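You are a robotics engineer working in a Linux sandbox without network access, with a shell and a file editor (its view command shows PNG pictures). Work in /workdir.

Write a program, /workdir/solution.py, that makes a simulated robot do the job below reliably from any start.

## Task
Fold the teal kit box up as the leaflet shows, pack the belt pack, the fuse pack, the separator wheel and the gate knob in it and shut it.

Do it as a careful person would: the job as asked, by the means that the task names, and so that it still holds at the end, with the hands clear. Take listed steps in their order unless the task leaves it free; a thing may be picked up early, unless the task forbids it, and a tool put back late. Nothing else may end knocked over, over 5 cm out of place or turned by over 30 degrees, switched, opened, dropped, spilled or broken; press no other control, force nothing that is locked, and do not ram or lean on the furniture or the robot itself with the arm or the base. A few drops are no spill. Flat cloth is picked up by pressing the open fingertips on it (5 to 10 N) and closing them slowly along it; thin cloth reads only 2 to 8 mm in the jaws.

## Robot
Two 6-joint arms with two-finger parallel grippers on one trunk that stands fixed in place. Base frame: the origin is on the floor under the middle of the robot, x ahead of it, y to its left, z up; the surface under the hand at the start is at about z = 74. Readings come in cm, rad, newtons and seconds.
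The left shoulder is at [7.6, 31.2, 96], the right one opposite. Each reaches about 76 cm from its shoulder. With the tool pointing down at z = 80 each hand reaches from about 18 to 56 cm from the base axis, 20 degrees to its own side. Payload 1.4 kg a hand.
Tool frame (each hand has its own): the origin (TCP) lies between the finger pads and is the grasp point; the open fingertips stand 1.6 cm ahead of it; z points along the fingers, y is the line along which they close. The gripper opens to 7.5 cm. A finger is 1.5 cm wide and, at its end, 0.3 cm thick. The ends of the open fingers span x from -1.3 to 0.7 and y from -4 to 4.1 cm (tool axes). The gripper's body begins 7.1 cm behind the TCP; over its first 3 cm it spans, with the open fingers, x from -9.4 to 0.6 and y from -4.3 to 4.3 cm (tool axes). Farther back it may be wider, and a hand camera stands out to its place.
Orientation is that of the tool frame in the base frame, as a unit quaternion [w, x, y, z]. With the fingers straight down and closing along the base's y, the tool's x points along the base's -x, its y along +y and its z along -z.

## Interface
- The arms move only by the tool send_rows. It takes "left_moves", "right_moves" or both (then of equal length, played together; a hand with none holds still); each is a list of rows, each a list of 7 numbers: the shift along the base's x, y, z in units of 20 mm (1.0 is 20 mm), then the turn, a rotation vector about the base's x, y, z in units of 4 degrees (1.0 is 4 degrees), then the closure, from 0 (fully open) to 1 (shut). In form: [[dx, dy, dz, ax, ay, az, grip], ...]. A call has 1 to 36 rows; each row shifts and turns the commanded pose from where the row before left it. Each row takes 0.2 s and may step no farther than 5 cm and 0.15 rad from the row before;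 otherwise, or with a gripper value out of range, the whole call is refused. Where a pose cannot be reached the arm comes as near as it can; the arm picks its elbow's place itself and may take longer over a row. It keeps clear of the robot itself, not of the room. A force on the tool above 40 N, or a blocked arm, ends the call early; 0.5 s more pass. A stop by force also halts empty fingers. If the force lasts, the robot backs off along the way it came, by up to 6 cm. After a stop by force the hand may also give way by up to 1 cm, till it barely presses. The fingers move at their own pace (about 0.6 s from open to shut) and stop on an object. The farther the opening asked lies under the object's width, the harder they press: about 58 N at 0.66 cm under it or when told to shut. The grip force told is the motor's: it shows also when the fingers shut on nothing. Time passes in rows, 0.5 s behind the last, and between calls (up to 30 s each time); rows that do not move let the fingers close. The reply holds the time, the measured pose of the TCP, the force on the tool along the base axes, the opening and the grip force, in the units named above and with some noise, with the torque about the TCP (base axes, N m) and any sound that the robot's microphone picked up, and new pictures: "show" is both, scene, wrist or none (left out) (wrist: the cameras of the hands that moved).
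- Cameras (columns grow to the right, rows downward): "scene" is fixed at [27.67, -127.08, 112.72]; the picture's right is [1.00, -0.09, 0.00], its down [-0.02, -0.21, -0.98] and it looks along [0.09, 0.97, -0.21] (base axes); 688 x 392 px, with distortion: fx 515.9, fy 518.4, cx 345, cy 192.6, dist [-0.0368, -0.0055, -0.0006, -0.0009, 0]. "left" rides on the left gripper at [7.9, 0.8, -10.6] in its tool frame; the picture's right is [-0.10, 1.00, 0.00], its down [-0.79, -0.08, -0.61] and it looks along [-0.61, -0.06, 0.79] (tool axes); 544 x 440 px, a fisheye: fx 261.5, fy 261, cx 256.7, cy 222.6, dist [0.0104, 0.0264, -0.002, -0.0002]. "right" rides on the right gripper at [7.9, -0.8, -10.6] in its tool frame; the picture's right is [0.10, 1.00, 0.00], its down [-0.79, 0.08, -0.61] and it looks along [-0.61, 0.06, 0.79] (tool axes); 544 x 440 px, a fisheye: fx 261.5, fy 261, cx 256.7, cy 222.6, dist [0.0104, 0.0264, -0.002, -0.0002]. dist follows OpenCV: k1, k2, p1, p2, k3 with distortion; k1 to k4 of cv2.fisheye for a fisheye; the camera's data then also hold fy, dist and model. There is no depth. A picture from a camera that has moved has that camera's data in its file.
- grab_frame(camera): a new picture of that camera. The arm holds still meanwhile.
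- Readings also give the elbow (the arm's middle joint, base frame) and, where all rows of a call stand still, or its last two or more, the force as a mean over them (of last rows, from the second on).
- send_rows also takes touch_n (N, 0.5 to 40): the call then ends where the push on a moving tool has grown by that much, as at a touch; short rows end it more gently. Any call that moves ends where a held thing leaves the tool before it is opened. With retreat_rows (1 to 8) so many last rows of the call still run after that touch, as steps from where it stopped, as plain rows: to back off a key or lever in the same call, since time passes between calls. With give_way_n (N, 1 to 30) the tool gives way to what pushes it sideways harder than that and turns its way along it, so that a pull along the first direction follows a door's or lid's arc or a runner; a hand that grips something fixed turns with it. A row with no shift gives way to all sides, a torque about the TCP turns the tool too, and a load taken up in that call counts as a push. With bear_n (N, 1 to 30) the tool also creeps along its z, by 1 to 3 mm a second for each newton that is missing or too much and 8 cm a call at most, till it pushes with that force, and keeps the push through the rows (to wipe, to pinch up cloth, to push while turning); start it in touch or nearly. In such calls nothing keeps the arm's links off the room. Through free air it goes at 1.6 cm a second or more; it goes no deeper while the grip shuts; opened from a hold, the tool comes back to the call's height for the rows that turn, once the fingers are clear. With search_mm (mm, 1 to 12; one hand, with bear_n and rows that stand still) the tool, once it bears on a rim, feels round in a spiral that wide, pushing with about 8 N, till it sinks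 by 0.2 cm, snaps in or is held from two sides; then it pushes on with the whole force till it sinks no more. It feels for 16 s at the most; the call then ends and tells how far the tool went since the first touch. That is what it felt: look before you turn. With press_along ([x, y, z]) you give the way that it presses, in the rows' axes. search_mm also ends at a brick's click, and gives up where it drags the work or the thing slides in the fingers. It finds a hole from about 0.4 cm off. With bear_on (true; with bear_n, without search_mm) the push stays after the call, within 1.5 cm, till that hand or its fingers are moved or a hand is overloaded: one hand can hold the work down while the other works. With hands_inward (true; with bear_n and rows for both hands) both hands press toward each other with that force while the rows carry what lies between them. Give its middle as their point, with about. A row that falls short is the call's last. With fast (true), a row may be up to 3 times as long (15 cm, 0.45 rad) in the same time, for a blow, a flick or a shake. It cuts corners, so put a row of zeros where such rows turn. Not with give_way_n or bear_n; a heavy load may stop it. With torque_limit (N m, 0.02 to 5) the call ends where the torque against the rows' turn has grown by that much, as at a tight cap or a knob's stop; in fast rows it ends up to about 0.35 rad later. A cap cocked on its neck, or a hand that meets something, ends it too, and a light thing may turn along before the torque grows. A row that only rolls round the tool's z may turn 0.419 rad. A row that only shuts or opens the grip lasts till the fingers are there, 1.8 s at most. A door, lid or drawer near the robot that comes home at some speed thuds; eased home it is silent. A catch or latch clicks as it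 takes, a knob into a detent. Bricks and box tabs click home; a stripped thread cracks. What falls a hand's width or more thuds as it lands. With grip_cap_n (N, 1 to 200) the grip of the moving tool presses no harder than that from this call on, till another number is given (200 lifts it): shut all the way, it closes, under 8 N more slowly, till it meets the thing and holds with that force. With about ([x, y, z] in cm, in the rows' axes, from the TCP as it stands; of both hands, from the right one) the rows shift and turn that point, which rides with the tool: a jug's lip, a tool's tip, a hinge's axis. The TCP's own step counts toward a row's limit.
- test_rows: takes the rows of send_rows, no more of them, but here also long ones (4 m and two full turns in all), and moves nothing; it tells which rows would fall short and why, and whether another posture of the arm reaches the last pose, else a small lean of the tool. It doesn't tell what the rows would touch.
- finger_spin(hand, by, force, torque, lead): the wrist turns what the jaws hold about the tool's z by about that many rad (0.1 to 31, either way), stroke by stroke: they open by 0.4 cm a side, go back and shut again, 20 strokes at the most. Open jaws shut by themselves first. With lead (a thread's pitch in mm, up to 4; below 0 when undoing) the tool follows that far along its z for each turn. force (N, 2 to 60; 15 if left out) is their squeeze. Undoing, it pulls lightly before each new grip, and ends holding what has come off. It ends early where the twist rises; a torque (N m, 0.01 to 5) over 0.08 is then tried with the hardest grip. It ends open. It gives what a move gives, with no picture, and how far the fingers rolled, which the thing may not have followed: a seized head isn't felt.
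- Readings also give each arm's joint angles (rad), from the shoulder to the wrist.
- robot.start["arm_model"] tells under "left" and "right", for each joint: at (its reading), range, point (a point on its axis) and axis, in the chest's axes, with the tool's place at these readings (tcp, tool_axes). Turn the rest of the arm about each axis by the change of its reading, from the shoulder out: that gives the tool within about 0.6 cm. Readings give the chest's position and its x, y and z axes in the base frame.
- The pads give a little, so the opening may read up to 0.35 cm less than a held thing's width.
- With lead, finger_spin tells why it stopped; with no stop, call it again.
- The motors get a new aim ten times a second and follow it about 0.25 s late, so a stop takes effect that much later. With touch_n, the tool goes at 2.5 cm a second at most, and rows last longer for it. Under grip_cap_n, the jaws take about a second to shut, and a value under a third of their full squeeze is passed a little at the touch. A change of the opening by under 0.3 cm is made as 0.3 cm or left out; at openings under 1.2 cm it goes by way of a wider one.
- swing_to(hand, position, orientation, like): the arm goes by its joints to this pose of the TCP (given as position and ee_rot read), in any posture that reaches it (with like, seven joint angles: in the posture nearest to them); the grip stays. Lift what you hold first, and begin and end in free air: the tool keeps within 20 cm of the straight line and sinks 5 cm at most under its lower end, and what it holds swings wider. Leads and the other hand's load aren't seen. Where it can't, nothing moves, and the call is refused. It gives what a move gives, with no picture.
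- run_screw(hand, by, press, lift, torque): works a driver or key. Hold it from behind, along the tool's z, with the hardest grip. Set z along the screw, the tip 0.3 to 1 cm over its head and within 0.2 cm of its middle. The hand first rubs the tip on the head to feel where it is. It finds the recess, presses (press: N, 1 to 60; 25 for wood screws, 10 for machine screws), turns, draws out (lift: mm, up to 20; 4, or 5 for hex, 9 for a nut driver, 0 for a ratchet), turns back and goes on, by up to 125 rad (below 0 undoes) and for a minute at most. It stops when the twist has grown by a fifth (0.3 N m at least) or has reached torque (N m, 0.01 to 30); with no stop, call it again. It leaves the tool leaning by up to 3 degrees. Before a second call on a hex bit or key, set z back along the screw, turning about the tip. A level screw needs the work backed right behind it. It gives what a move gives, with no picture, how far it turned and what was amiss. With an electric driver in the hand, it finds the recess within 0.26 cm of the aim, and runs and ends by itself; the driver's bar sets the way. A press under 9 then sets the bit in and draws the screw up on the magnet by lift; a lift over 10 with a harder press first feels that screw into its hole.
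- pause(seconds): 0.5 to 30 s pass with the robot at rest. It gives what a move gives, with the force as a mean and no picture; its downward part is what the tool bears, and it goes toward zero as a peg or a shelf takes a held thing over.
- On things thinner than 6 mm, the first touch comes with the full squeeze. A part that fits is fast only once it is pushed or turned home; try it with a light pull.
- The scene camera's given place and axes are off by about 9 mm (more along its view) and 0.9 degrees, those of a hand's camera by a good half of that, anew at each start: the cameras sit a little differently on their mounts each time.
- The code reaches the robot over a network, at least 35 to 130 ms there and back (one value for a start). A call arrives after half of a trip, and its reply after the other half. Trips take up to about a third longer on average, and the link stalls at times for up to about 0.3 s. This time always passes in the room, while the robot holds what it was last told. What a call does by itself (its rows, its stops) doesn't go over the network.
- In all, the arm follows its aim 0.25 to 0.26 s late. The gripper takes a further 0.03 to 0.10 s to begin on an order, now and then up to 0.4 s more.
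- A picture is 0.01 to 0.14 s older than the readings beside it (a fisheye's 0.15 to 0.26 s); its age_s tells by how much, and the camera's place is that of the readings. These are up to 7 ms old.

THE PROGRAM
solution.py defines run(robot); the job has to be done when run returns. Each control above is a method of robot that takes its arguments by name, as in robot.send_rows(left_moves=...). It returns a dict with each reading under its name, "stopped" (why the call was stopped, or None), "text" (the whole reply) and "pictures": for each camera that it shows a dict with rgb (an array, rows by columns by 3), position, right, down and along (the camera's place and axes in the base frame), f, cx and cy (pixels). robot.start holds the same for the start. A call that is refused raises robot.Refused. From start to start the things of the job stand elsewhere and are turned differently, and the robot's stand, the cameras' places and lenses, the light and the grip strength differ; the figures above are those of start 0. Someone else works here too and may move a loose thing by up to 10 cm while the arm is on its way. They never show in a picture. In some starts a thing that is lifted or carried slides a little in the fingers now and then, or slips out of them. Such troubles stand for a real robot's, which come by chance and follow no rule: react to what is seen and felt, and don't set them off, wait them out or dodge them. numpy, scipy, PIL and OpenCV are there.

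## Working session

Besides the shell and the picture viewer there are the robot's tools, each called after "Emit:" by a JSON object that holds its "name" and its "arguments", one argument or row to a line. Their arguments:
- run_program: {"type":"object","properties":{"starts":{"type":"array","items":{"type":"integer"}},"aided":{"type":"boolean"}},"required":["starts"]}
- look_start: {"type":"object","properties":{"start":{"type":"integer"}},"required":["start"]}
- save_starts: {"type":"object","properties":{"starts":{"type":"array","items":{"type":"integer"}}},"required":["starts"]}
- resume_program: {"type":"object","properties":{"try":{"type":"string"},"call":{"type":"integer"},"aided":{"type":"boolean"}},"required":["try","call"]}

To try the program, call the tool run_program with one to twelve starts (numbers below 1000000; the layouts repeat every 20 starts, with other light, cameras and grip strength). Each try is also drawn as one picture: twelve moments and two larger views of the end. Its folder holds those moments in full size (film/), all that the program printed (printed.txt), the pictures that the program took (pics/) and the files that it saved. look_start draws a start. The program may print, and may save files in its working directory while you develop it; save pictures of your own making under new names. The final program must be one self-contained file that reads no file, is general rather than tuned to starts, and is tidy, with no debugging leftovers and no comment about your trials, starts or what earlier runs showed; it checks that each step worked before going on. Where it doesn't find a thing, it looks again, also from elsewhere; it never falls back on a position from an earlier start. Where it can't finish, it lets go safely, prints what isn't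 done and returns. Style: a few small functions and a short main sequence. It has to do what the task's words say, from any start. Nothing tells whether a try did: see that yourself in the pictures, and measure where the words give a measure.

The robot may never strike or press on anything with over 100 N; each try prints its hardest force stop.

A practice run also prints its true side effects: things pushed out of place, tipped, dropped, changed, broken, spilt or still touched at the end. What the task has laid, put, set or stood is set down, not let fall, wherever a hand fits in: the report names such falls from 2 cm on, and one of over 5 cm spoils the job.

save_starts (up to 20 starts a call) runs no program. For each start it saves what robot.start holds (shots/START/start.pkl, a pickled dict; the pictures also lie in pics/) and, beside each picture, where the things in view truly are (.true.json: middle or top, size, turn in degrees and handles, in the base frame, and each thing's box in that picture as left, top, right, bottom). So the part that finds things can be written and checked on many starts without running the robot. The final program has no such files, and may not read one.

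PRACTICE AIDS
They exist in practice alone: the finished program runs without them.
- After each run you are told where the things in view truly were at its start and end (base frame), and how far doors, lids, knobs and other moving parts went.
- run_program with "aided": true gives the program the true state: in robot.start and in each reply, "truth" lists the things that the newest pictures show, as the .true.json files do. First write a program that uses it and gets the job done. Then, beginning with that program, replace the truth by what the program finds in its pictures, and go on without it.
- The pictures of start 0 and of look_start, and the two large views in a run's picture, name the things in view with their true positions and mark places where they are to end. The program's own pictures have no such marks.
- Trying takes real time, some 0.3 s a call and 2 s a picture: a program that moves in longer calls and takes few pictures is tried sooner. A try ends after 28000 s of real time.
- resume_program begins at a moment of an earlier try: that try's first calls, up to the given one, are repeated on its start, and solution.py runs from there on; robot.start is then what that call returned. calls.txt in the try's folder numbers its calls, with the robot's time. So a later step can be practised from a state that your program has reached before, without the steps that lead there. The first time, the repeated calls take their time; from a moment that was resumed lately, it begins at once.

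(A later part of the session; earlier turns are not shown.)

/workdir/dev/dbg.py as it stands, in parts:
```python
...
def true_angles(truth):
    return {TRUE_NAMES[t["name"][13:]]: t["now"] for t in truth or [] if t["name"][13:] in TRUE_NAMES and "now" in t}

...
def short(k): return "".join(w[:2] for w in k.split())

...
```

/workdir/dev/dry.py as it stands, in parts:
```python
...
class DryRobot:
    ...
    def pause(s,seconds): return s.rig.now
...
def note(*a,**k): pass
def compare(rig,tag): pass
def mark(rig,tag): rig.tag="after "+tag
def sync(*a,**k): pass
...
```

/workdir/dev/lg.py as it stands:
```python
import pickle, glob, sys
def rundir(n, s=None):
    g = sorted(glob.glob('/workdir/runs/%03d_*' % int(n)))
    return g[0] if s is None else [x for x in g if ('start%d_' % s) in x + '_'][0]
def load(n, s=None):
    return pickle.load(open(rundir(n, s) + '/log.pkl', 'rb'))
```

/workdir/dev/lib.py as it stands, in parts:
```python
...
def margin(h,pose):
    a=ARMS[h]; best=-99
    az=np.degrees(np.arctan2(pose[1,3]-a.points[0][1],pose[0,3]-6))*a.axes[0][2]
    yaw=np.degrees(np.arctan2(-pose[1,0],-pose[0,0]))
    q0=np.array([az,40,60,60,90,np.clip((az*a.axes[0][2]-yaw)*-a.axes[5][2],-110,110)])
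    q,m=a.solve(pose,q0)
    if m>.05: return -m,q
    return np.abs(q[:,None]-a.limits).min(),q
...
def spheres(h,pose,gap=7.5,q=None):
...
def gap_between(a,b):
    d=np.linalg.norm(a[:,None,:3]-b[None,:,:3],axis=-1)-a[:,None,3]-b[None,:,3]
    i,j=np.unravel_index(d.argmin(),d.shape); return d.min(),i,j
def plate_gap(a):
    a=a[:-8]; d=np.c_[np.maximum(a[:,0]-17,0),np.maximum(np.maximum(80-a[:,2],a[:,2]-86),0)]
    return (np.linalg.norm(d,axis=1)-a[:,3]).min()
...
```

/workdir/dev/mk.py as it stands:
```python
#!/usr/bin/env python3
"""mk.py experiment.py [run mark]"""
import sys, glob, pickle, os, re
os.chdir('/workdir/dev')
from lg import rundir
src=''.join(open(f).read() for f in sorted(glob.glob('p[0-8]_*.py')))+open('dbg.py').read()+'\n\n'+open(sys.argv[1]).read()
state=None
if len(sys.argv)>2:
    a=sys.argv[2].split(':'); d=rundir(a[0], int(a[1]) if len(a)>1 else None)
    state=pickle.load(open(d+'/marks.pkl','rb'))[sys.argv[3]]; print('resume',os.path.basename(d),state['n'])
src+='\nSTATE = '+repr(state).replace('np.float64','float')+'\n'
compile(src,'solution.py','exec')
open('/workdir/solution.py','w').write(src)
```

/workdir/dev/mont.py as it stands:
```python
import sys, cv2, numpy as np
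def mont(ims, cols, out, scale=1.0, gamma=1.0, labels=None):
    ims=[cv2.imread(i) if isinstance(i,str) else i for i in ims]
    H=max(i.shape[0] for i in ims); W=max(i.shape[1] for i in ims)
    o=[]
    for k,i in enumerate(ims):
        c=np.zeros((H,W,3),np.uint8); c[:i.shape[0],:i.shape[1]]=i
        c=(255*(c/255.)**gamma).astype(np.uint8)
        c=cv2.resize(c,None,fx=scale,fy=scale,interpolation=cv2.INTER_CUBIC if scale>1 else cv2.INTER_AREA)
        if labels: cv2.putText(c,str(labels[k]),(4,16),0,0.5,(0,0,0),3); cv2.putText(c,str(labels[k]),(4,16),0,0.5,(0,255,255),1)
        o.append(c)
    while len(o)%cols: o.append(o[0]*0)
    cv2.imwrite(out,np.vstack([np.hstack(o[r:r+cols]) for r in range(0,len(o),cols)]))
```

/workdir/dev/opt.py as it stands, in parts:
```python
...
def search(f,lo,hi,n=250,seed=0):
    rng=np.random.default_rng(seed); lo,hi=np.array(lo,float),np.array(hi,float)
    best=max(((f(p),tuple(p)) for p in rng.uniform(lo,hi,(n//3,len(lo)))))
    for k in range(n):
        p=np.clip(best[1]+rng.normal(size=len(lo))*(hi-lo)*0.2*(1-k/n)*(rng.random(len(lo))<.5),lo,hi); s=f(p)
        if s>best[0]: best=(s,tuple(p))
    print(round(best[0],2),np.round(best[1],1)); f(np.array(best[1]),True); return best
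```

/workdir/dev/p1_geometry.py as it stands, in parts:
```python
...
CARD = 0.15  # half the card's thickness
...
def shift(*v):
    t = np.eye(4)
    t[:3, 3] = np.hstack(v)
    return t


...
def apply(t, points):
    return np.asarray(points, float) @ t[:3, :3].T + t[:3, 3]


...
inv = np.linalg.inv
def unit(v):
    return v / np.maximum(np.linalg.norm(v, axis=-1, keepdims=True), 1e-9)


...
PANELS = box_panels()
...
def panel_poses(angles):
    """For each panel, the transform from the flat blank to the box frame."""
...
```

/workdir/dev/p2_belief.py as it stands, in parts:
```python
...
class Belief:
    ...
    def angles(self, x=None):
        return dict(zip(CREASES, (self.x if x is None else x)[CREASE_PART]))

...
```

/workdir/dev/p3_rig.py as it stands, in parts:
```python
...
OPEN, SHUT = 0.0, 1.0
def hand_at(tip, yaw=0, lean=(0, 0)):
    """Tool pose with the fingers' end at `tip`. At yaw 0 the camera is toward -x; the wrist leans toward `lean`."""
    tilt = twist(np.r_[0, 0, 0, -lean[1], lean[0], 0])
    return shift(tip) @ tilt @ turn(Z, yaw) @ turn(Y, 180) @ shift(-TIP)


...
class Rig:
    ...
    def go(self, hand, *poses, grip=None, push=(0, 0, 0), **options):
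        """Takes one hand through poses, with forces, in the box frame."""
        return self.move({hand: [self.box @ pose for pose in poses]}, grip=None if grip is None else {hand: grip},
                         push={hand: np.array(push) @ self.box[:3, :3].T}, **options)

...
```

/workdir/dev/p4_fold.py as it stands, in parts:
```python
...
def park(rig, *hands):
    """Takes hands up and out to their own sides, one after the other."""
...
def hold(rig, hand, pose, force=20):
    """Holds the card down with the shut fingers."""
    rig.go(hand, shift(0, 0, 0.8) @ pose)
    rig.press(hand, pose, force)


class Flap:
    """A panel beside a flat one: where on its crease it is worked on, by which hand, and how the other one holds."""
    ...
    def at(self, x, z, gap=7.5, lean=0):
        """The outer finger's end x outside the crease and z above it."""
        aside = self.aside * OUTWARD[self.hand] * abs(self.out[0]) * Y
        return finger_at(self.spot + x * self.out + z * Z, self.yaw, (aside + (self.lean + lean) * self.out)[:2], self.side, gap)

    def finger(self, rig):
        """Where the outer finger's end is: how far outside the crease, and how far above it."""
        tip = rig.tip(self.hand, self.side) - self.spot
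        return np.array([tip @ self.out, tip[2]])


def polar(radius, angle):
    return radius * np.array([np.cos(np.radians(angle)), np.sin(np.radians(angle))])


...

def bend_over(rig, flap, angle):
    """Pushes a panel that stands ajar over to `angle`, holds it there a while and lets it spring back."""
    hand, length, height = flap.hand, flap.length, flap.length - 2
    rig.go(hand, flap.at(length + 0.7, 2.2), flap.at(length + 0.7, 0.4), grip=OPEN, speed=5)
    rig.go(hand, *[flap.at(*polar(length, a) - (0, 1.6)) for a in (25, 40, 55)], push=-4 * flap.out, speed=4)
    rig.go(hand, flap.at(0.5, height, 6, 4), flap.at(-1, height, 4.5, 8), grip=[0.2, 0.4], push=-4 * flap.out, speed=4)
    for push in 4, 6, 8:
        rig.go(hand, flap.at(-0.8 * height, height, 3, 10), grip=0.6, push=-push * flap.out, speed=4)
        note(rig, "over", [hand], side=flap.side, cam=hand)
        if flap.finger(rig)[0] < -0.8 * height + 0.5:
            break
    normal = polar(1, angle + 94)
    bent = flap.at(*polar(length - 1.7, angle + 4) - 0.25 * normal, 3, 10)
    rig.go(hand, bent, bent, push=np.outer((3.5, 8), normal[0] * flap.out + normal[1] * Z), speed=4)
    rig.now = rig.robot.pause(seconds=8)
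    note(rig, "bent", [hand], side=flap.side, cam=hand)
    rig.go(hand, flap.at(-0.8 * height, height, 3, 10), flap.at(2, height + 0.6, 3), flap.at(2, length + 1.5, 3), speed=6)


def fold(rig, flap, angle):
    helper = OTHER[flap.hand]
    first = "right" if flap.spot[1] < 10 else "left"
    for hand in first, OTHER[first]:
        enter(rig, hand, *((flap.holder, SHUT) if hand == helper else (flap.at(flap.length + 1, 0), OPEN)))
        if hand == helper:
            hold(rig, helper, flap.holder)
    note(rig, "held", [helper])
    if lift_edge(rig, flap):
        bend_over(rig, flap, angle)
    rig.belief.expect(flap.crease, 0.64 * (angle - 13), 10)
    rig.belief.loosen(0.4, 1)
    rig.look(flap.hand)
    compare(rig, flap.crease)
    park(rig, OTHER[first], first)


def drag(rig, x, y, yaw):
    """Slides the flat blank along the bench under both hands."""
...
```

Emit:
{"name": "resume_program", "arguments": {
  "try": "044_start7",
  "call": 380,
  "aided": true
}}

```text
start 7: the program ran to its end; ended at 922 s after 96 calls; force stops 0; side effects: kit box roll is still touched; picture: runs/045_start7/film.png
truly, at the start (base frame, cm): teal kit box middle [33.8, -2.8, 74.1], turned 13.0 degrees; belt pack middle [61.7, 39.8, 74.9], turned -46.0 degrees; teal kit box inside top [33.7, -2.6, 74.3], turned 13.0 degrees; fuse pack middle [41.7, 32.3, 74.8], turned -117.0 degrees; separator wheel middle [29.7, -37.4, 74.9], turned 55.0 degrees; gate knob middle [45.6, -39.8, 75.0], turned 88.0 degrees; teal kit box back wall middle [31.3, 7.9, 74.1], turned to -0.0 degrees (shut 90.0, open 0.0); teal kit box lid middle [29.0, 18.0, 74.1], turned to 0.0 degrees (shut 90.0, open 0.0); teal kit box front wall middle [36.2, -13.4, 74.1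], turned to -0.0 degrees (shut 90.0, open 0.0); teal kit box wall top middle [36.9, -16.4, 74.1], turned to -0.0 degrees (shut 90.0, open 0.0); teal kit box left front ear middle [24.1, -16.0, 74.1], turned to -0.0 degrees (shut 90.0, open 0.0); teal kit box right lid wing middle [39.9, 20.9, 74.1], turned to 0.0 degrees (shut 90.0, open 0.0); teal kit box inner wall middle [37.6, -19.4, 74.1], turned to -0.0 degrees (shut 90.0, open 0.0); teal kit box right back ear middle [43.4, 10.5, 74.1], turned to 0.0 degrees (shut 90.0, open 0.0); teal kit box left lid wing middle [17.9, 15.8, 74.1], turned to 0.0 degrees (shut 90.0, open 0.0); teal kit box left side middle [21.7, -5.6, 74.1], turned to 0.0 degrees (shut 90.0, open 0.0)
truly, at the end (base frame, cm): teal kit box middle [36.8, -5.5, 74.1], turned 2.0 degrees; belt pack middle [61.7, 39.8, 74.9], turned -46.0 degrees; teal kit box inside top [36.8, -5.4, 74.3], turned 2.0 degrees; separator wheel middle [29.7, -37.4, 74.9], turned 55.0 degrees; gate knob middle [45.6, -39.8, 75.0], turned 88.0 degrees; teal kit box wall top middle [37.1, -13.4, 79.7], turned to 89.5 degrees (shut 90.0, open 0.0); teal kit box front wall middle [37.1, -13.7, 76.9], turned to 89.5 degrees (shut 90.0, open 0.0); teal kit box inner wall middle [37.0, -13.0, 76.9], turned to 89.8 degrees (shut 90.0, open 0.0); teal kit box left front ear middle [30.3, -13.6, 76.9], turned to 89.6 degrees (shut 90.0, open 0.0); teal kit box right side middle [46.5, -5.2, 76.9], turned to 89.2 degrees (shut 90.0, open 0.0); teal kit box left side middle [27.1, -5.9, 76.9], turned to 89.2 degrees (shut 90.0, open 0.0); teal kit box left lid wing middle [27.0, 14.6, 80.0], turned to 94.7 degrees (shut 90.0, open 0.0); teal kit box right back ear middle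 [43.2, 2.6, 76.9], turned to 88.2 degrees (shut 90.0, open 0.0); teal kit box left back ear middle [29.7, 2.2, 76.9], turned to 87.4 degrees (shut 90.0, open 0.0); teal kit box back wall middle [36.4, 5.2, 75.0], turned to 17.5 degrees (shut 90.0, open 0.0); teal kit box lid middle [36.0, 15.2, 77.9], turned to -1.7 degrees (shut 90.0, open 0.0)
truly, parts that move: teal kit box back wall turns from 90 (shut) to 0 (open) degrees: -0 at the start, -0.1 to 59.2 on the way, 17.5 at the end; teal kit box lid turns from 90 (shut) to 0 (open) degrees: 0 at the start, -1.7 to 14.4 on the way, -1.7 at the end; teal kit box front wall turns from 90 (shut) to 0 (open) degrees: -0 at the start, -0 to 89.5 on the way, 89.5 at the end; teal kit box wall top turns from 90 (shut) to 0 (open) degrees: -0 at the start, -0 to 89.7 on the way, 89.5 at the end; teal kit box left front ear turns from 90 (shut) to 0 (open) degrees: -0 at the start, -0 to 89.6 on the way, 89.6 at the end; teal kit box right lid wing turns from 90 (shut) to 0 (open) degrees: 0 at the start, 0 to 172 on the way, 102.6 at the end; teal kit box inner wall turns from 90 (shut) to 0 (open) degrees: -0 at the start, -0 to 89.8 on the way, 89.8 at the end; teal kit box right back ear turns from 90 (shut) to 0 (open) degrees: 0 at the start, 0 to 88.8 on the way, 88.2 at the end
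 [-0. -0.] F [-2.  9. -3.]
419 lifted     l [-0.2 31.5  3.3] off [-0.2 -0.2 -0. ] tilt [-1. -0.] F [4. 9. 5.] | fr=90 ri=90 nefrea=90 fawi=103 in=90 fabaea=89 newi=96 nesi=89 fl=50 fafrea=90 fasi=89 nebaea=87 ([40.3, -10.5, 74.2], 2.0, 0)
425 over       l [-0.3 26.3  2.6] off [-0.3 -0.4  0.1] tilt [-1. -0.] F [-2.  4.  3.] | fr=90 ri=90 nefrea=90 fawi=103 in=90 fabaea=89 newi=96 nesi=89 fl=132 fafrea=90 fasi=89 nebaea=87 ([40.3, -10.5, 74.2], 2.0, 0)
428 bent       l [-0.1 25.6  0.4] off [-0.1 -0.3 -0.3] tilt [-1. -0.] F [-1. -1.  4.] | fr=90 ri=90 nefrea=90 fawi=103 in=90 fabaea=89 newi=96 nesi=89 fl=170 fafrea=90 fasi=89 nebaea=87 ([40.3, -10.5, 74.2], 2.0, 0)
431 flap       t 860 box [ 41.21 -10.14   1.35] true ([40.3, -10.5, 74.2], 2.0, 0) | fr 90/90~1 ri 90/90~1 in 90/90~1 fl 101/101~1 nesi 89/91~0 newi 96/96~1 nefrea 90/90~1 nebaea 87/87~1 fasi 89/91~1 fawi 103/105~1 fafrea 90/90~1 fabaea 89/89~1
MARK flap 436
   drag [38.07 -5.5   0.  ]
   drag [36.8  -3.94 -0.26]
449 drag       t 884 box [37.71 -5.36  1.66] true ([36.6, -5.5, 74.1], 2.0, 0) | fr 90/87~1 ri 90/89~1 in 90/90~1 ba -0/-2~1 fl 101/99~1 nesi 89/92~0 newi 96/96~1 nefrea 90/90~1 nebaea 87/87~1 fasi 89/91~0 fawi 103/105~1 fafrea 90/90~1 fabaea 89/89~1
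MARK drag 451
456 held       r [ 2.6 -7.9  5.7] off [-0.4  0.3  0.1] tilt [0. 1.] F [-1. -1. 12.]
459 pinched    l [-9.3 21.6  2.3] off [-0.5 -0.  -0. ] tilt [0. 1.] F [-2.  0.  4.] | fr=90 ri=90 nefrea=90 fawi=103 in=90 fabaea=89 newi=95 nesi=89 fl=101 fafrea=90 fasi=89 nebaea=87 ([36.7, -5.5, 74.1], 2.0, 0)
0.29 8.7
MARK pinched 460
461 up 30      l [-9.5 19.7  8.7] off [-0.7  1.  -0. ] tilt [2. 1.] F [-3.  6.  1.] | ba=5 li=3 fr=90 ri=90 nefrea=90 fawi=103 in=90 fabaea=89 newi=94 nesi=89 fl=101 fafrea=90 fasi=89 nebaea=87 ([36.7, -5.6, 75.5], 2.0, 9)
464 up 55      l [-9.7 15.6 12.6] off [-0.9  1.6  0.3] tilt [4. 2.] F [-3.  7.  1.] | ba=20 li=14 fr=90 ri=90 nefrea=90 fawi=103 in=90 fabaea=89 newi=94 nesi=89 fl=101 fafrea=90 fasi=89 nebaea=87 ([36.7, -5.7, 75.5], 2.0, 10)
467 up 80      l [-9.6  9.3 14.1] off [-0.8  1.   0.4] tilt [2. 1.] F [-4.  8. -1.] | ba=59 li=7 fr=90 ri=90 nefrea=90 fawi=103 in=90 fabaea=89 newi=95 nesi=89 fl=101 fafrea=90 fasi=89 nebaea=87 ([36.7, -5.6, 74.9], 2.0, 5)
MARK up 470
473 free       l [-8.8 10.6 18.3] off [-0.1 -0.4 -0.1] tilt [-1.  0.] F [-3.  4. -2.] | ba=18 li=-2 fr=90 ri=90 nefrea=90 fawi=103 in=90 fabaea=88 newi=95 nesi=89 fl=101 fafrea=90 fasi=89 nebaea=87 ([36.8, -5.5, 74.1], 2.0, 0)
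MARK free 476
```

```bash
cd /workdir/dev; cat > e32.py <<'E'
def on_lid(back, lid, u, d, off=0):
    return apply(panel_poses({"back": back, "lid": lid})["lid"], (u, 13.66 + d, off))

def behind(back, lid, out=0):
    a = max(back + lid, 70)
    v, z = on_lid(back, lid, 0, 15.3)[1:] - polar(2.8, a) + polar(0.3, a - 90) + (out, 0)
    return hand_at((-1, v, z), 0, (-5, np.interp(back + lid, (70, 180), (30, 12))))

def main(rig):
    rig.belief.x[44] -= 0.3
    rig.go("left", hand_at((-5, 22, 16), -40, (0, 20)), shift(0, 0, 10) @ behind(17, 0, 4), grip=SHUT)
    rig.go("left", behind(17, 0, 4), behind(17, 0), speed=5)
    for part in [(26, 3), (35, 8), (43, 17), (51, 27)], [(59, 37), (67, 45), (75, 52), (82, 60)]:
        rig.go("left", *[behind(*p) for p in part], speed=4)
        note(rig, "up %d %d" % part[-1], ["left"], cam="left scene")
    mark(rig, "over")
    rig.go("right", shift(0, -2, 2) @ inv(rig.box) @ rig.goal["right"], hand_at((0, -20, 8), 60, (0, -30)), speed=6)
    for p in (86, 68), (87, 75), (88, 82), (90, 90):
        rig.go("left", behind(*p), speed=2, push=-2 * Z)
        note(rig, "down %d %d" % p, ["left"], cam="right")
    for push in 5, 10:
        rig.go("left", behind(90, 90), speed=2, push=-push * Z)
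        note(rig, "press", ["left"], cam="right")
    mark(rig, "pressed")
    rig.go("left", shift(0, 0, 6) @ behind(90, 90), speed=2)
    note(rig, "free", ["left"], cam="right left scene")
    rig.now = rig.robot.pause(seconds=20)
    note(rig, "later", ["left"], cam="right"); mark(rig, "free")
E
./dry.py e32.py 45 free | grep -v " off "| grep -v " | "; ./mk.py e32.py 45 free
```

```text
start main:14 rows 22 {'apart': (1.9, 21, 'aim', 35, 2)}
calls 12
resume 045_start7 476
```

Emit:
{"name": "resume_program", "arguments": {
  "try": "045_start7",
  "call": 476,
  "aided": true
}}

```text
start 7: the program ran to its end; ended at 980 s after 27 calls; force stops 0; side effects: kit box lid is still touched; picture: runs/046_start7/film.png
truly, at the start (base frame, cm): teal kit box middle [33.8, -2.8, 74.1], turned 13.0 degrees; belt pack middle [61.7, 39.8, 74.9], turned -46.0 degrees; teal kit box inside top [33.7, -2.6, 74.3], turned 13.0 degrees; fuse pack middle [41.7, 32.3, 74.8], turned -117.0 degrees; separator wheel middle [29.7, -37.4, 74.9], turned 55.0 degrees; gate knob middle [45.6, -39.8, 75.0], turned 88.0 degrees; teal kit box back wall middle [31.3, 7.9, 74.1], turned to -0.0 degrees (shut 90.0, open 0.0); teal kit box lid middle [29.0, 18.0, 74.1], turned to 0.0 degrees (shut 90.0, open 0.0); teal kit box front wall middle [36.2, -13.4, 74.1], turned to -0.0 degrees (shut 90.0, open 0.0); teal kit box wall top middle [36.9, -16.4, 74.1], turned to -0.0 degrees (shut 90.0, open 0.0); teal kit box left front ear middle [24.1, -16.0, 74.1], turned to -0.0 degrees (shut 90.0, open 0.0); teal kit box right lid wing middle [39.9, 20.9, 74.1], turned to 0.0 degrees (shut 90.0, open 0.0); teal kit box inner wall middle [37.6, -19.4, 74.1],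 turned to -0.0 degrees (shut 90.0, open 0.0); teal kit box right back ear middle [43.4, 10.5, 74.1], turned to 0.0 degrees (shut 90.0, open 0.0); teal kit box left lid wing middle [17.9, 15.8, 74.1], turned to 0.0 degrees (shut 90.0, open 0.0); teal kit box left side middle [21.7, -5.6, 74.1], turned to 0.0 degrees (shut 90.0, open 0.0)
truly, at the end (base frame, cm): teal kit box middle [37.1, -34.5, 74.1], turned 0.0 degrees; belt pack middle [61.7, 39.8, 74.9], turned -46.0 degrees; teal kit box inside top [37.1, -34.3, 74.3], turned 0.0 degrees; separator wheel middle [29.3, -45.0, 74.9], turned 56.0 degrees; gate knob middle [45.5, -44.8, 75.0], turned 79.0 degrees; teal kit box lid flap middle [37.1, -11.8, 88.4], turned to 101.9 degrees (shut 90.0, open 0.0); teal kit box back wall middle [37.1, -24.0, 75.7], turned to 33.2 degrees (shut 90.0, open 0.0); teal kit box lid middle [37.1, -15.9, 82.1], turned to 6.8 degrees (shut 90.0, open 0.0); teal kit box right back ear middle [43.9, -26.6, 76.9], turned to 88.5 degrees (shut 90.0, open 0.0); teal kit box left back ear middle [30.4, -26.6, 76.9], turned to 87.6 degrees (shut 90.0, open 0.0); teal kit box left lid wing middle [28.1, -17.0, 83.9], turned to 94.6 degrees (shut 90.0, open 0.0); teal kit box right lid wing middle [45.9, -16.9, 83.9], turned to 102.5 degrees (shut 90.0, open 0.0); teal kit box right side middle [46.8, -34.5, 76.9], turned to 89.2 degrees (shut 90.0, open 0.0); teal kit box left side middle [27.5, -34.5, 76.9], turned to 89.2 degrees (shut 90.0, open 0.0); teal kit box wall top middle [37.2, -42.3, 79.7], turned to 89.4 degrees (shut 90.0, open 0.0); teal kit box inner wall middle [37.2, -42.0, 77.0], turned to 89.9 degrees (shut 90.0, open 0.0)
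truly, parts that move: teal kit box back wall turns from 90 (shut) to 0 (open) degrees: -0 at the start, -0.1 to 90.5 on the way, 33.2 at the end; teal kit box lid turns from 90 (shut) to 0 (open) degrees: 0 at the start, -2.1 to 22.2 on the way, 6.8 at the end; teal kit box front wall turns from 90 (shut) to 0 (open) degrees: -0 at the start, -0 to 89.5 on the way, 89.5 at the end; teal kit box wall top turns from 90 (shut) to 0 (open) degrees: -0 at the start, -0 to 89.6 on the way, 89.4 at the end; teal kit box left front ear turns from 90 (shut) to 0 (open) degrees: -0 at the start, -0 to 89.6 on the way, 89.6 at the end; teal kit box right lid wing turns from 90 (shut) to 0 (open) degrees: 0 at the start, 0 to 102.7 on the way, 102.5 at the end; teal kit box inner wall turns from 90 (shut) to 0 (open) degrees: -0 at the start, -0 to 89.9 on the way, 89.9 at the end; teal kit box right back ear turns from 90 (shut) to 0 (open) degrees: 0 at the start, 0 to 88.7 on the way, 88.5 at the end
479 up 51 27   l [-1.2 14.5 16.4] off [-0.2 -0.   0. ] tilt [-1. -1.] F [-4.  2. -2.] | ba=18 li=8 fr=90 ri=90 nefrea=90 fawi=103 in=90 fabaea=88 newi=95 nesi=89 fl=101 fafrea=90 fasi=89 nebaea=87 ([36.8, -5.6, 74.3], 2.0, 1)
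482 up 82 60   l [-2.6  3.5 13.1] off [-1.6  4.3 -0.3] tilt [9. 2.] F [-2. 19. 14.] | ba=90 li=22 fr=89 ri=90 nefrea=90 fawi=103 in=90 fabaea=88 newi=95 nesi=89 fl=98 fafrea=90 fasi=89 nebaea=87 ([36.4, -6.2, 74.1], 6.0, 0)
MARK over 484
486 down 86 68 l [-1.3 -2.5 11.1] off [-0.3  0.  -0.1] tilt [-0. -0.] F [-4.  5.  0.] | ba=56 li=10 fr=90 ri=89 nefrea=90 fawi=102 in=90 fabaea=88 newi=95 nesi=89 fl=102 fafrea=90 fasi=89 nebaea=87 ([37.7, -25.4, 74.1], 3.0, 0)
488 down 87 75 l [-1.5 -3.   9.6] off [-0.5  0.3  0. ] tilt [-0. -0.] F [-5.  7. -0.] | ba=54 li=10 fr=90 ri=89 nefrea=90 fawi=102 in=90 fabaea=89 newi=95 nesi=89 fl=102 fafrea=90 fasi=89 nebaea=88 ([37.4, -26.9, 74.1], 1.0, 0)
490 down 88 82 l [-1.5 -3.7  7.8] off [-0.5  0.2 -0.1] tilt [0. 0.] F [-4.  7.  1.] | ba=45 li=9 fr=90 ri=89 nefrea=90 fawi=102 in=90 fabaea=89 newi=95 nesi=89 fl=106 fafrea=90 fasi=89 nebaea=88 ([37.3, -30.7, 74.1], 0.0, 0)
492 down 90 90 l [-1.6 -4.   5.7] off [-0.6  0.4 -0.1] tilt [0. 0.] F [-4.  6.  1.] | ba=36 li=7 fr=90 ri=89 nefrea=90 fawi=102 in=90 fabaea=89 newi=95 nesi=89 fl=106 fafrea=90 fasi=89 nebaea=88 ([37.1, -33.8, 74.2], 0.0, 0)
494 press      l [-1.4 -3.9  5.4] off [-0.4  0.4 -0.4] tilt [ 1. -0.] F [-1.  2.  2.] | ba=35 li=7 fr=90 ri=89 nefrea=90 fawi=102 in=90 fabaea=89 newi=95 nesi=89 fl=106 fafrea=90 fasi=89 nebaea=88 ([37.1, -34.2, 74.2], 0.0, 0)
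496 press      l [-1.3 -3.2  4.7] off [-0.3  1.1 -1.1] tilt [ 3. -1.] F [ 1. -0.  2.] | ba=32 li=7 fr=90 ri=89 nefrea=90 fawi=102 in=90 fabaea=89 newi=95 nesi=89 fl=106 fafrea=90 fasi=89 nebaea=88 ([37.1, -34.5, 74.2], 0.0, 0)
MARK pressed 497
498 free       l [-1.2 -4.5 11.6] off [-0.2 -0.2 -0.2] tilt [-0. -1.] F [ 3. -3. -1.] | ba=33 li=7 fr=90 ri=89 nefrea=90 fawi=102 in=90 fabaea=89 newi=95 nesi=89 fl=102 fafrea=90 fasi=89 nebaea=88 ([37.1, -34.5, 74.1], 0.0, 0)
502 later      l [-1.2 -4.5 11.7] off [-0.2 -0.2 -0.1] tilt [-0. -1.] F [-0. -1. -1.] | ba=33 li=7 fr=90 ri=89 nefrea=90 fawi=102 in=90 fabaea=88 newi=95 nesi=89 fl=102 fafrea=90 fasi=89 nebaea=88 ([37.1, -34.5, 74.1], 0.0, 0)
MARK free 503
```

```bash
cd /workdir/dev; python3 - <<'E'
from lib import *
L=load(46)
ims=[];lab=[]
for i,(n,k,r) in enumerate(L[:11]):
    for c,p in r.get('pictures',{}).items():
        if i==0: continue
        im=p['rgb'][...,::-1]
        if c=='scene': im=cv2.resize(im[120:330,230:490],None,fx=2.09,fy=2.09,interpolation=cv2.INTER_CUBIC)
        ims.append(im); lab.append(f"{i+476} {c}"); print(i+476,c,{short(k):v for k,v in true_angles(r['truth']).items()})
mont(ims[:6],3,'/tmp/a.png',1.0,0.8,lab)
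E
```

```text
480 left {'fl': 101.1, 'ri': 89.5, 'fr': 89.5, 'in': 89.8, 'li': 8.4, 'newi': 94.6, 'nefrea': 89.6, 'fasi': 89.2, 'fawi': 102.6, 'nesi': 89.2}
481 scene {'fl': 101.1, 'ri': 89.5, 'fr': 89.5, 'in': 89.8, 'li': 8.4, 'newi': 94.6, 'nefrea': 89.6, 'fasi': 89.2, 'fawi': 102.6, 'nesi': 89.2}
483 left {'li': 22.2, 'ri': 89.5, 'fr': 89.4, 'in': 89.8, 'fl': 98.0, 'newi': 94.6, 'fawi': 102.6, 'nefrea': 89.6, 'fasi': 89.2, 'ba': 90.5}
484 scene {'li': 22.2, 'ri': 89.5, 'fr': 89.4, 'in': 89.8, 'fl': 98.0, 'newi': 94.6, 'fawi': 102.6, 'nefrea': 89.6, 'fasi': 89.2, 'ba': 90.5}
```

View /tmp/a.png

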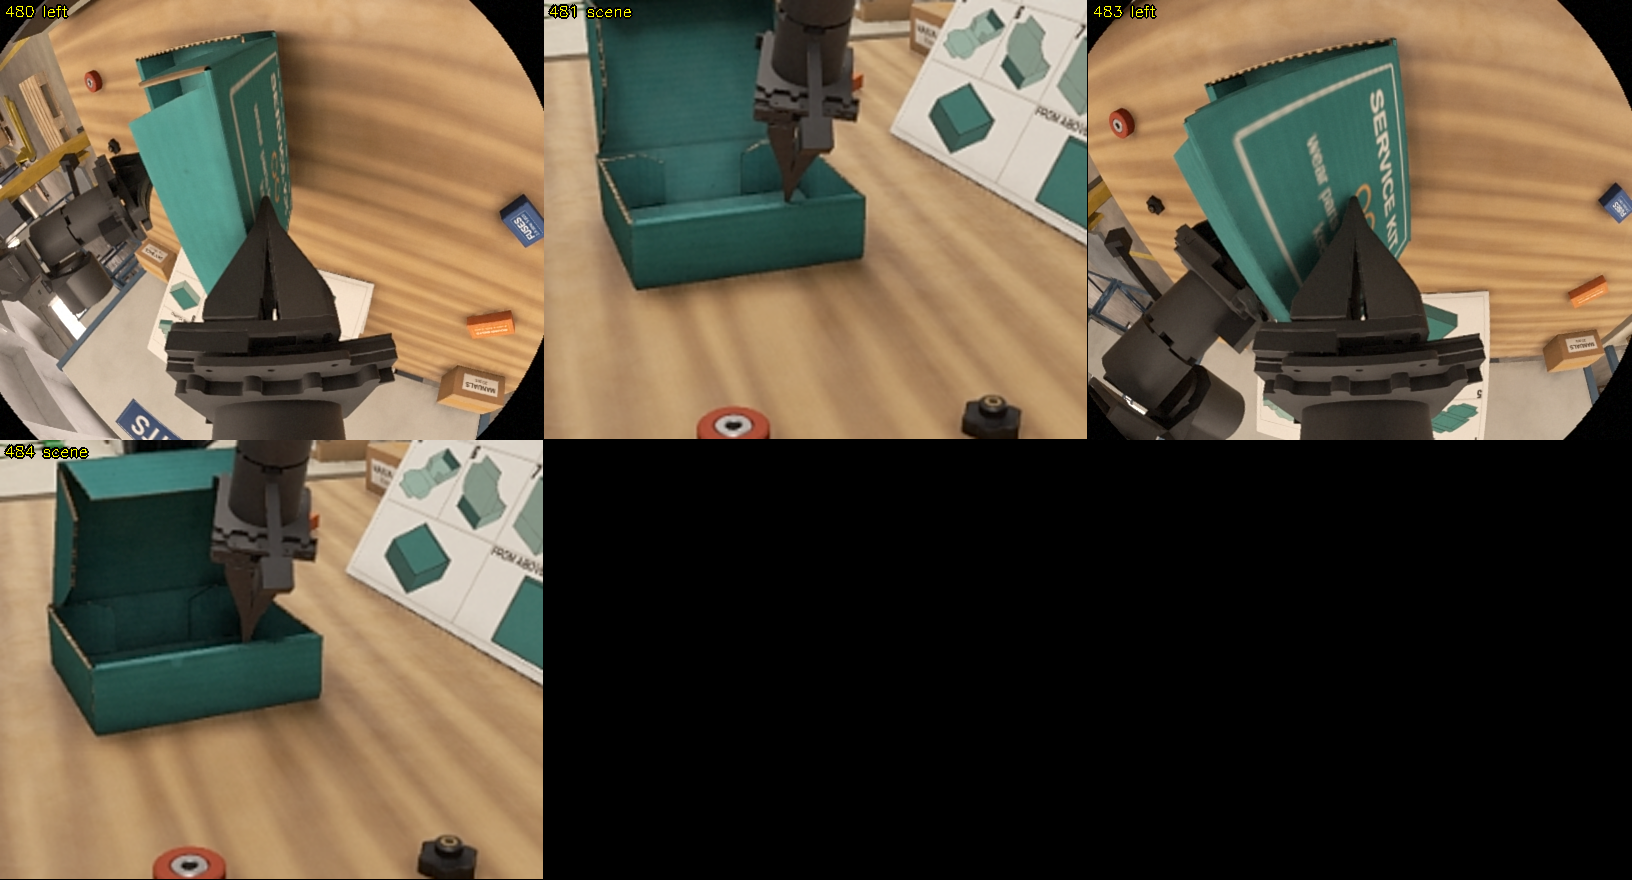

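```bash
cd /workdir/dev; cat > /tmp/t.py <<'E'
import sys; sys.path.insert(0,'/workdir/dev')
from lib import *
from opt import search
def on_lid(back, lid, u, d, off=0):
    return apply(panel_poses({"back": back, "lid": lid})["lid"], (u, 13.66 + d, off))
B=shift(36.5,-4,74.15)
def lidgap(S,b,l):
    best=99
    P=panel_poses({"back":b,"lid":l,"flap":102,"near wing":100,"far wing":100})
    for name in "lid","flap","near wing","far wing":
        p=apply(inv(B@P[name]),S[:,:3]); c=np.array(PANELS[name][3]); n=unit((np.roll(c,-1,0)-c)[:,::-1]*[1,-1])
        out=np.maximum((p[:,:2]@n.T-(c*n).sum(1)).max(1),0)
        best=min(best,(np.hypot(out,p[:,2])-S[:,3]-CARD).min())
    return best
def f(p,verbose=False):
    ru,ryaw,rlx,rly,lu,lyaw,llx,lly=p
    rim=hand_at((ru,-8.2,5.8),ryaw,(rlx,rly)); m,q=margin("right",B@rim)
    if m<0: return -20
    SR=spheres("right",B@rim,0,q); body=np.r_[SR[:22],SR[-22:]]
    sc={"rl":(m-10)/3,"rp":plate_gap(SR)-2}
    for b,l in (65,10),(90,22),(90,40),(90,55),(90,70),(90,90):
        v,z=on_lid(b,l,0,10,-0.3)[1:]
        L=hand_at((lu,v,z),lyaw,(llx,lly)); m,q=margin("left",B@L)
        if m<0: return -20
        SL=spheres("left",B@L,0,q)
        sc[f"ap{l}"]=gap_between(SL,SR)[0]-2.5; sc[f"lid{l}"]=lidgap(body,b,l)-1.5; sc[f"ll{l}"]=(m-10)/3; sc[f"el{l}"]=(q[2]-42)/3
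        sc[f"own{l}"]=lidgap(SL[:22],b,l)-0.8; sc[f"lp{l}"]=plate_gap(SL)-2
    if verbose: print({k:round(float(v),1) for k,v in sorted(sc.items(),key=lambda kv:kv[1])[:8]})
    return min(sc.values())
for p in [(3,-60,0,-25,-1,0,-5,25),(2,-60,0,-28,0,0,-5,25),(2,-45,0,-25,0,0,-5,25),(0,-80,0,-25,0,0,-5,25),(0,-80,0,-25,0,-15,-5,28)]:
    print(p); f(p,True)
search(f,[-3,-85,-10,-28,-3,-30,-15,20],[4,-45,10,-18,2,30,5,30],150)
E
python3 /tmp/t.py
```

```text
(3, -60, 0, -25, -1, 0, -5, 25)
{'ap90': 0.6, 'ap70': 0.8, 'lid40': 1.8, 'own10': 1.9, 'lid55': 2.1, 'lid22': 2.2, 'ap55': 2.3, 'lid70': 4.0}
(2, -60, 0, -28, 0, 0, -5, 25)
{'ap70': 1.8, 'ap90': 1.9, 'own10': 1.9, 'lid40': 2.4, 'lid55': 2.5, 'lid22': 2.9, 'ap55': 3.2, 'own22': 3.8}
(2, -45, 0, -25, 0, 0, -5, 25)
{'own10': 1.9, 'lid55': 2.2, 'lid40': 2.3, 'ap90': 2.7, 'ap70': 2.7, 'lid22': 3.0, 'lid70': 3.7, 'own22': 3.8}
(0, -80, 0, -25, 0, 0, -5, 25)
{'ap70': 0.2, 'ap90': 0.3, 'lid40': 1.3, 'ap55': 1.5, 'lid22': 1.6, 'own10': 1.9, 'lid55': 2.2, 'ap40': 3.7}
(0, -80, 0, -25, 0, -15, -5, 28)
{'ap90': 0.0, 'ap70': 0.4, 'lid40': 1.3, 'own10': 1.4, 'lid22': 1.6, 'ap55': 1.8, 'lid55': 2.2, 'own22': 3.4}
2.7 [  3.2 -47.7   8.3 -27.7  -0.4  24.2  -8.8  27.3]
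{'own10': 2.7, 'lid55': 3.2, 'lid70': 3.2, 'lid40': 3.2, 'own22': 3.3, 'lid90': 3.7, 'ap70': 3.7, 'ap90': 3.8}
```

```bash
cd /workdir/dev; cat > e33.py <<'E'
def on_lid(back, lid, u, d, off=0):
    return apply(panel_poses({"back": back, "lid": lid})["lid"], (u, 13.66 + d, off))

def behind(back, lid, out=0):
    a = max(back + lid, 72)
    v, z = on_lid(back, lid, 0, 15.3)[1:] - polar(np.interp(back, (17, 60), (3, 5.3)), a) + polar(0.4, a - 90) + (out, 0)
    return hand_at((0, v, z), 0, (-5, np.interp(back + lid, (70, 180), (30, 22))))

def main(rig):
    rig.belief.x[44] -= 0.3
    rim = hand_at((0, -8.0, 5.9), -55, (0, -27))
    rig.go("right", shift(0, -3, 4) @ inv(rig.box) @ rig.goal["right"], shift(0, -3, 4) @ rim, shift(0, 0, 2) @ rim, grip=SHUT); hold(rig, "right", rim, 12)
    note(rig, "held", ["right"], cam="right")
    rig.go("left", hand_at((-5, 22, 16), -40, (0, 20)), shift(0, 0, 10) @ behind(17, 0, 4), grip=SHUT)
    rig.go("left", behind(17, 0, 4), behind(17, 0), speed=5)
    for part in [(26, 0), (38, 2), (50, 5), (62, 9), (74, 16)], [(83, 27), (87, 40)], [(88, 52), (88, 62)]:
        rig.go("left", *[behind(*p) for p in part], speed=4, push=-1.5 * Y)
        note(rig, "up %d %d" % part[-1], ["left"], cam="left scene")
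    mark(rig, "over")
    for p in (88, 70), (88, 77), (88, 83), (90, 90):
        rig.go("left", behind(*p), speed=2, push=-2 * Z)
        note(rig, "down %d %d" % p, ["left"], cam="right left")
    for push in 5, 10:
        rig.go("left", behind(90, 90), speed=2, push=-push * Z)
        note(rig, "press", ["left"], cam="right left")
    mark(rig, "pressed")
    rig.go("left", shift(0, 0, 8) @ behind(90, 90), speed=2)
    note(rig, "free", ["left"], cam="right left scene")
    rig.now = rig.robot.pause(seconds=20)
    note(rig, "later", ["left"], cam="right left"); mark(rig, "free")
E
./dry.py e33.py 45 free | grep -v " off "| grep -v " | "; ./mk.py e33.py 45 free
```

```text
start main:12>hold:593 rows 1 {'card': (0.7, 0, 'right', 'front')}
calls 16
resume 045_start7 476
```

Emit:
{"name": "resume_program", "arguments": {
  "try": "045_start7",
  "call": 476,
  "aided": true
}}

```text
start 7: the program ran to its end; ended at 987 s after 41 calls; force stops 0; side effects: kit box roll is still touched; kit box lid is still touched; picture: runs/047_start7/film.png
truly, at the start (base frame, cm): teal kit box middle [33.8, -2.8, 74.1], turned 13.0 degrees; belt pack middle [61.7, 39.8, 74.9], turned -46.0 degrees; teal kit box inside top [33.7, -2.6, 74.3], turned 13.0 degrees; fuse pack middle [41.7, 32.3, 74.8], turned -117.0 degrees; separator wheel middle [29.7, -37.4, 74.9], turned 55.0 degrees; gate knob middle [45.6, -39.8, 75.0], turned 88.0 degrees; teal kit box back wall middle [31.3, 7.9, 74.1], turned to -0.0 degrees (shut 90.0, open 0.0); teal kit box lid middle [29.0, 18.0, 74.1], turned to 0.0 degrees (shut 90.0, open 0.0); teal kit box front wall middle [36.2, -13.4, 74.1], turned to -0.0 degrees (shut 90.0, open 0.0); teal kit box wall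 top middle [36.9, -16.4, 74.1], turned to -0.0 degrees (shut 90.0, open 0.0); teal kit box left front ear middle [24.1, -16.0, 74.1], turned to -0.0 degrees (shut 90.0, open 0.0); teal kit box right lid wing middle [39.9, 20.9, 74.1], turned to 0.0 degrees (shut 90.0, open 0.0); teal kit box inner wall middle [37.6, -19.4, 74.1], turned to -0.0 degrees (shut 90.0, open 0.0); teal kit box right back ear middle [43.4, 10.5, 74.1], turned to 0.0 degrees (shut 90.0, open 0.0); teal kit box left lid wing middle [17.9, 15.8, 74.1], turned to 0.0 degrees (shut 90.0, open 0.0); teal kit box left side middle [21.7, -5.6, 74.1], turned to 0.0 degrees (shut 90.0, open 0.0)
truly, at the end (base frame, cm): teal kit box middle [36.8, -5.5, 74.1], turned 2.0 degrees; belt pack middle [61.7, 39.8, 74.9], turned -46.0 degrees; fuse pack middle [41.7, 32.3, 74.8], turned -117.0 degrees; separator wheel middle [29.7, -37.4, 74.9], turned 55.0 degrees; gate knob middle [45.6, -39.8, 75.0], turned 88.0 degrees; teal kit box wall top middle [37.1, -13.3, 79.7], turned to 89.5 degrees (shut 90.0, open 0.0); teal kit box lid flap middle [36.9, -9.7, 86.9], turned to 101.0 degrees (shut 90.0, open 0.0); teal kit box front wall middle [37.1, -13.6, 76.9], turned to 90.3 degrees (shut 90.0, open 0.0); teal kit box inner wall middle [37.1, -12.9, 76.9], turned to 89.8 degrees (shut 90.0, open 0.0); teal kit box lid middle [36.7, -2.7, 84.3], turned to 59.6 degrees (shut 90.0, open 0.0); teal kit box left front ear middle [30.3, -13.6, 76.9], turned to 89.9 degrees (shut 90.0, open 0.0); teal kit box left lid wing middle [27.7, -4.6, 82.9], turned to 94.6 degrees (shut 90.0, open 0.0); teal kit box right side middle [46.5, -5.2, 76.9], turned to 89.6 degrees (shut 90.0, open 0.0); teal kit box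 left side middle [27.1, -5.8, 76.9], turned to 89.6 degrees (shut 90.0, open 0.0); teal kit box back wall middle [36.5, 3.0, 76.9], turned to 82.5 degrees (shut 90.0, open 0.0); teal kit box left back ear middle [29.8, 2.1, 76.9], turned to 89.1 degrees (shut 90.0, open 0.0)
truly, parts that move: teal kit box back wall turns from 90 (shut) to 0 (open) degrees: -0 at the start, -0 to 90.5 on the way, 82.5 at the end; teal kit box lid turns from 90 (shut) to 0 (open) degrees: 0 at the start, -1.7 to 93.3 on the way, 59.6 at the end; teal kit box front wall turns from 90 (shut) to 0 (open) degrees: -0 at the start, -0 to 90.5 on the way, 90.3 at the end; teal kit box wall top turns from 90 (shut) to 0 (open) degrees: -0 at the start, -0 to 89.5 on the way, 89.5 at the end; teal kit box left front ear turns from 90 (shut) to 0 (open) degrees: -0 at the start, -0 to 90.8 on the way, 89.9 at the end; teal kit box right lid wing turns from 90 (shut) to 0 (open) degrees: 0 at the start, 0 to 102.6 on the way, 102.6 at the end; teal kit box inner wall turns from 90 (shut) to 0 (open) degrees: -0 at the start, -0 to 89.8 on the way, 89.8 at the end; teal kit box right back ear turns from 90 (shut) to 0 (open) degrees: 0 at the start, 0 to 88.2 on the way, 88.2 at the end
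.2 -0.4  0.2] tilt [-2. -0.] F [-5.  4. -1.] | ba=18 li=9 fr=90 ri=90 nefrea=91 fawi=103 in=90 fabaea=88 newi=95 nesi=89 fl=101 fafrea=90 fasi=89 nebaea=87 ([36.8, -5.5, 74.2], 2.0, 0)
487 up 87 40   l [-0.5  2.5 13.8] off [-0.5 -0.3  0.1] tilt [-2.  0.] F [-6.  6. -0.] | ba=90 li=32 fr=90 ri=90 nefrea=91 fawi=103 in=90 fabaea=88 newi=95 nesi=89 fl=101 fafrea=90 fasi=89 nebaea=87 ([36.8, -5.5, 74.2], 2.0, 0)
490 up 88 62   l [-0.5 -0.3 11. ] off [-0.5 -0.2  0.2] tilt [-1.  0.] F [-4.  6.  0.] | ba=90 li=55 fr=90 ri=90 nefrea=90 fawi=103 in=90 fabaea=88 newi=95 nesi=89 fl=101 fafrea=90 fasi=89 nebaea=87 ([36.8, -5.5, 74.2], 2.0, 0)
MARK over 492
493 down 88 70 l [-0.4 -0.8  9.6] off [-0.4 -0.1  0. ] tilt [-1.  0.] F [-5.  3.  2.] | ba=90 li=64 fr=90 ri=90 nefrea=90 fawi=103 in=90 fabaea=88 newi=95 nesi=89 fl=101 fafrea=90 fasi=89 nebaea=90 ([36.8, -5.5, 74.1], 2.0, 0)
496 down 88 77 l [-0.4 -1.1  8.5] off [-0.4  0.1  0. ] tilt [-1.  0.] F [-1.  2.  3.] | ba=90 li=70 fr=90 ri=90 nefrea=90 fawi=103 in=90 fabaea=88 newi=95 nesi=89 fl=101 fafrea=90 fasi=89 nebaea=90 ([36.8, -5.5, 74.1], 2.0, 0)
499 down 88 83 l [-0.4 -1.4  7.4] off [-0.4  0.1 -0. ] tilt [-0. -0.] F [-4.  4.  2.] | ba=90 li=77 fr=90 ri=90 nefrea=90 fawi=103 in=90 fabaea=88 newi=95 nesi=89 fl=101 fafrea=90 fasi=89 nebaea=90 ([36.8, -5.5, 74.1], 2.0, 0)
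502 down 90 90 l [-0.4 -1.6  5.9] off [-0.4  0.3 -0. ] tilt [-0. -0.] F [-3.  4.  2.] | ba=90 li=87 fr=90 ri=90 nefrea=90 fawi=103 in=90 fabaea=88 newi=95 nesi=89 fl=101 fafrea=90 fasi=89 nebaea=90 ([36.8, -5.5, 74.1], 2.0, 0)
505 press      l [-0.4 -1.4  5.5] off [-0.4  0.4 -0.4] tilt [ 1. -0.] F [ 1. -1.  3.] | ba=89 li=90 fr=90 ri=90 nefrea=90 fawi=103 in=90 fabaea=88 newi=95 nesi=89 fl=101 fafrea=90 fasi=89 nebaea=90 ([36.8, -5.5, 74.1], 2.0, 0)
508 press      l [-0.3 -1.   5. ] off [-0.3  0.9 -0.9] tilt [ 2. -1.] F [-0. -1.  3.] | ba=89 li=93 fr=90 ri=90 nefrea=90 fawi=103 in=90 fabaea=88 newi=95 nesi=90 fl=101 fafrea=90 fasi=90 nebaea=90 ([36.8, -5.5, 74.1], 2.0, 0)
MARK pressed 510
511 free       l [-0.1 -1.8 13.5] off [-0.1 -0.  -0.4] tilt [-0. -1.] F [ 0. -1. -3.] | ba=83 li=60 fr=90 ri=90 nefrea=90 fawi=103 in=90 fabaea=88 newi=95 nesi=90 fl=101 fafrea=90 fasi=90 nebaea=89 ([36.8, -5.5, 74.1], 2.0, 0)
515 later      l [-0.3 -1.7 13.6] off [-0.3  0.2 -0.3] tilt [-0. -0.] F [ 2. -2.  0.] | ba=82 li=60 fr=90 ri=90 nefrea=90 fawi=103 in=90 fabaea=88 newi=95 nesi=90 fl=101 fafrea=90 fasi=90 nebaea=89 ([36.8, -5.5, 74.1], 2.0, 0)
MARK free 517
```

```bash
cd /workdir/dev; python3 - <<'E'
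s=open('p4_fold.py').read()
old=s[s.index("def bend_over"):s.index("def fold(")]
new='''def bend_over(rig, flap, angle):
    """Pushes a panel that stands ajar over to `angle`, holds it there a while and lets it spring back."""
    hand, length, height = flap.hand, flap.length, flap.length - 2
    rig.go(hand, flap.at(length + 0.7, 2.2), flap.at(length + 0.7, 0.4), grip=OPEN, speed=5)
    rig.go(hand, *[flap.at(*polar(length, a) - (0, 1.6)) for a in (25, 40, 55)], push=-4 * flap.out, speed=4)
    rig.go(hand, flap.at(0.5, height, 6, 4), flap.at(-0.6, height, 4.5, 8), grip=[0.2, 0.4], push=-4 * flap.out, speed=4)
    x = height / np.tan(np.radians(min(angle, 128)))
    for push in 4, 6, 8:
        rig.go(hand, flap.at(x, height, 3, 10), grip=0.6, push=-push * flap.out, speed=4)
        note(rig, "over", [hand], side=flap.side, cam=hand)
        if flap.finger(rig)[0] < x + 0.5:
            break
    if angle > 128:
        normal = polar(1, angle + 94)
        bent = flap.at(*polar(length - 1.7, angle + 4) - 0.25 * normal, 3, 10)
        rig.go(hand, bent, bent, push=np.outer((3.5, 8), normal[0] * flap.out + normal[1] * Z), speed=4)
    rig.now = rig.robot.pause(seconds=8)
    note(rig, "bent", [hand], side=flap.side, cam=hand)
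    rig.go(hand, flap.at(x, height, 3, 10), flap.at(3, height + 0.6, 3), flap.at(3, length + 1.5, 3), speed=6)


'''
open('p4_fold.py','w').write(s.replace(old,new))
E
cat > e34.py <<'E'
def on_lid(back, lid, d, off=0):
    return apply(panel_poses({"back": back, "lid": lid})["lid"], (0, 13.66 + d, off))

def on_flap(back, lid, flap, d, off=0):
    return apply(panel_poses({"back": back, "lid": lid, "flap": flap})["flap"], (0, 28.96 + d, off))

def behind(back, lid, out=0):
    a = max(back + lid, 72)
    v, z = on_lid(back, lid, 15.3)[1:] - polar(np.interp(back, (17, 60), (3, 5.3)), a) + polar(0.4, a - 90) + (out, 0)
    return hand_at((0, v, z), 0, (-5, np.interp(back + lid, (70, 180), (30, 22))))

def main(rig):
    fold(rig, Flap("flap","left",(0,28.96),(0,1),4.59,12,hand_at((0,18,CARD),0,(0,-25))), 110)
    sync(rig); mark(rig, "flap")
    drag(rig, 36.5, -4, 0); sync(rig); compare(rig, "drag"); park(rig, "left", "right"); mark(rig, "drag")
    rim = hand_at((0, -8.0, 5.9), -55, (0, -27))
    rig.go("right", shift(0, -3, 4) @ rim, shift(0, 0, 2) @ rim, grip=SHUT); hold(rig, "right", rim, 12)
    note(rig, "held", ["right"], cam="right")
    f = rig.belief.angles()["flap"]
    def pinch(back, d=2.2):
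        return hand_at(on_flap(back, 0, f - 0.3 * back, d), 0, (0, 90 - f - 0.7 * back))
    rig.go("left", pinch(0, 10), pinch(0, 6), grip=0.5)
    rig.go("left", pinch(0), speed=4)
    rig.go("left", pinch(0), grip=SHUT, grip_cap_n=12)
    note(rig, "pinched", ["left"], cam="left"); print(rig.now["left_grip_width"], rig.now["left_finger_force"])
    for part in (10, 20, 30), (42, 55, 68):
        rig.go("left", *map(pinch, part), speed=4)
        note(rig, "up %d" % part[-1], ["left"], cam="right scene")
    rig.now = rig.robot.pause(seconds=3)
    rig.go("left", *map(pinch, (55, 42, 28)), speed=4)
    rig.go("left", pinch(28), grip=0.5, grip_cap_n=200)
    rig.go("left", pinch(28, 7), speed=5)
    rig.go("left", shift(0, 0, 10) @ behind(17, 0, 5), grip=SHUT)
    note(rig, "free", ["left"], cam="left right scene"); mark(rig, "ajar")
    rig.go("left", behind(17, 0, 5), behind(17, 0), speed=5)
    for part in [(26, 0), (38, 2), (50, 5), (62, 9), (74, 16)], [(83, 27), (88, 40), (90, 48)]:
        rig.go("left", *[behind(*p) for p in part], speed=4, push=-1.5 * Y)
        note(rig, "up %d %d" % part[-1], ["left"], cam="right scene")
    mark(rig, "over")
E
./dry.py e34.py 45 near | grep -v " off "| grep -v " | "; ./mk.py e34.py 45 near
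```

```text
   drag [36.5 -4.  -0. ]
after drag main:17>hold:593 rows 1 {'card': (0.8, 0, 'right', 'front')}
after drag main:24 rows 1 {'card': (-0.3, 0, 'left', 'flap')}
0.0 0.1
resume 045_start7 409Traceback (most recent call last):
  File "/workdir/dev/./dry.py", line 57, in <module>
    main(rig); print("calls",R.n)
    ~~~~^^^^^
  File "<string>", line 27, in main
  File "<string>", line 525, in go
  File "/workdir/dev/./dry.py", line 43, in move
    return Rig.move(s,paths,speed,**k)
           ~~~~~~~~^^^^^^^^^^^^^^^^^^^
  File "<string>", line 497, in move
  File "<string>", line 475, in aims
lib.Failed: a place is out of the left arm's reach
```

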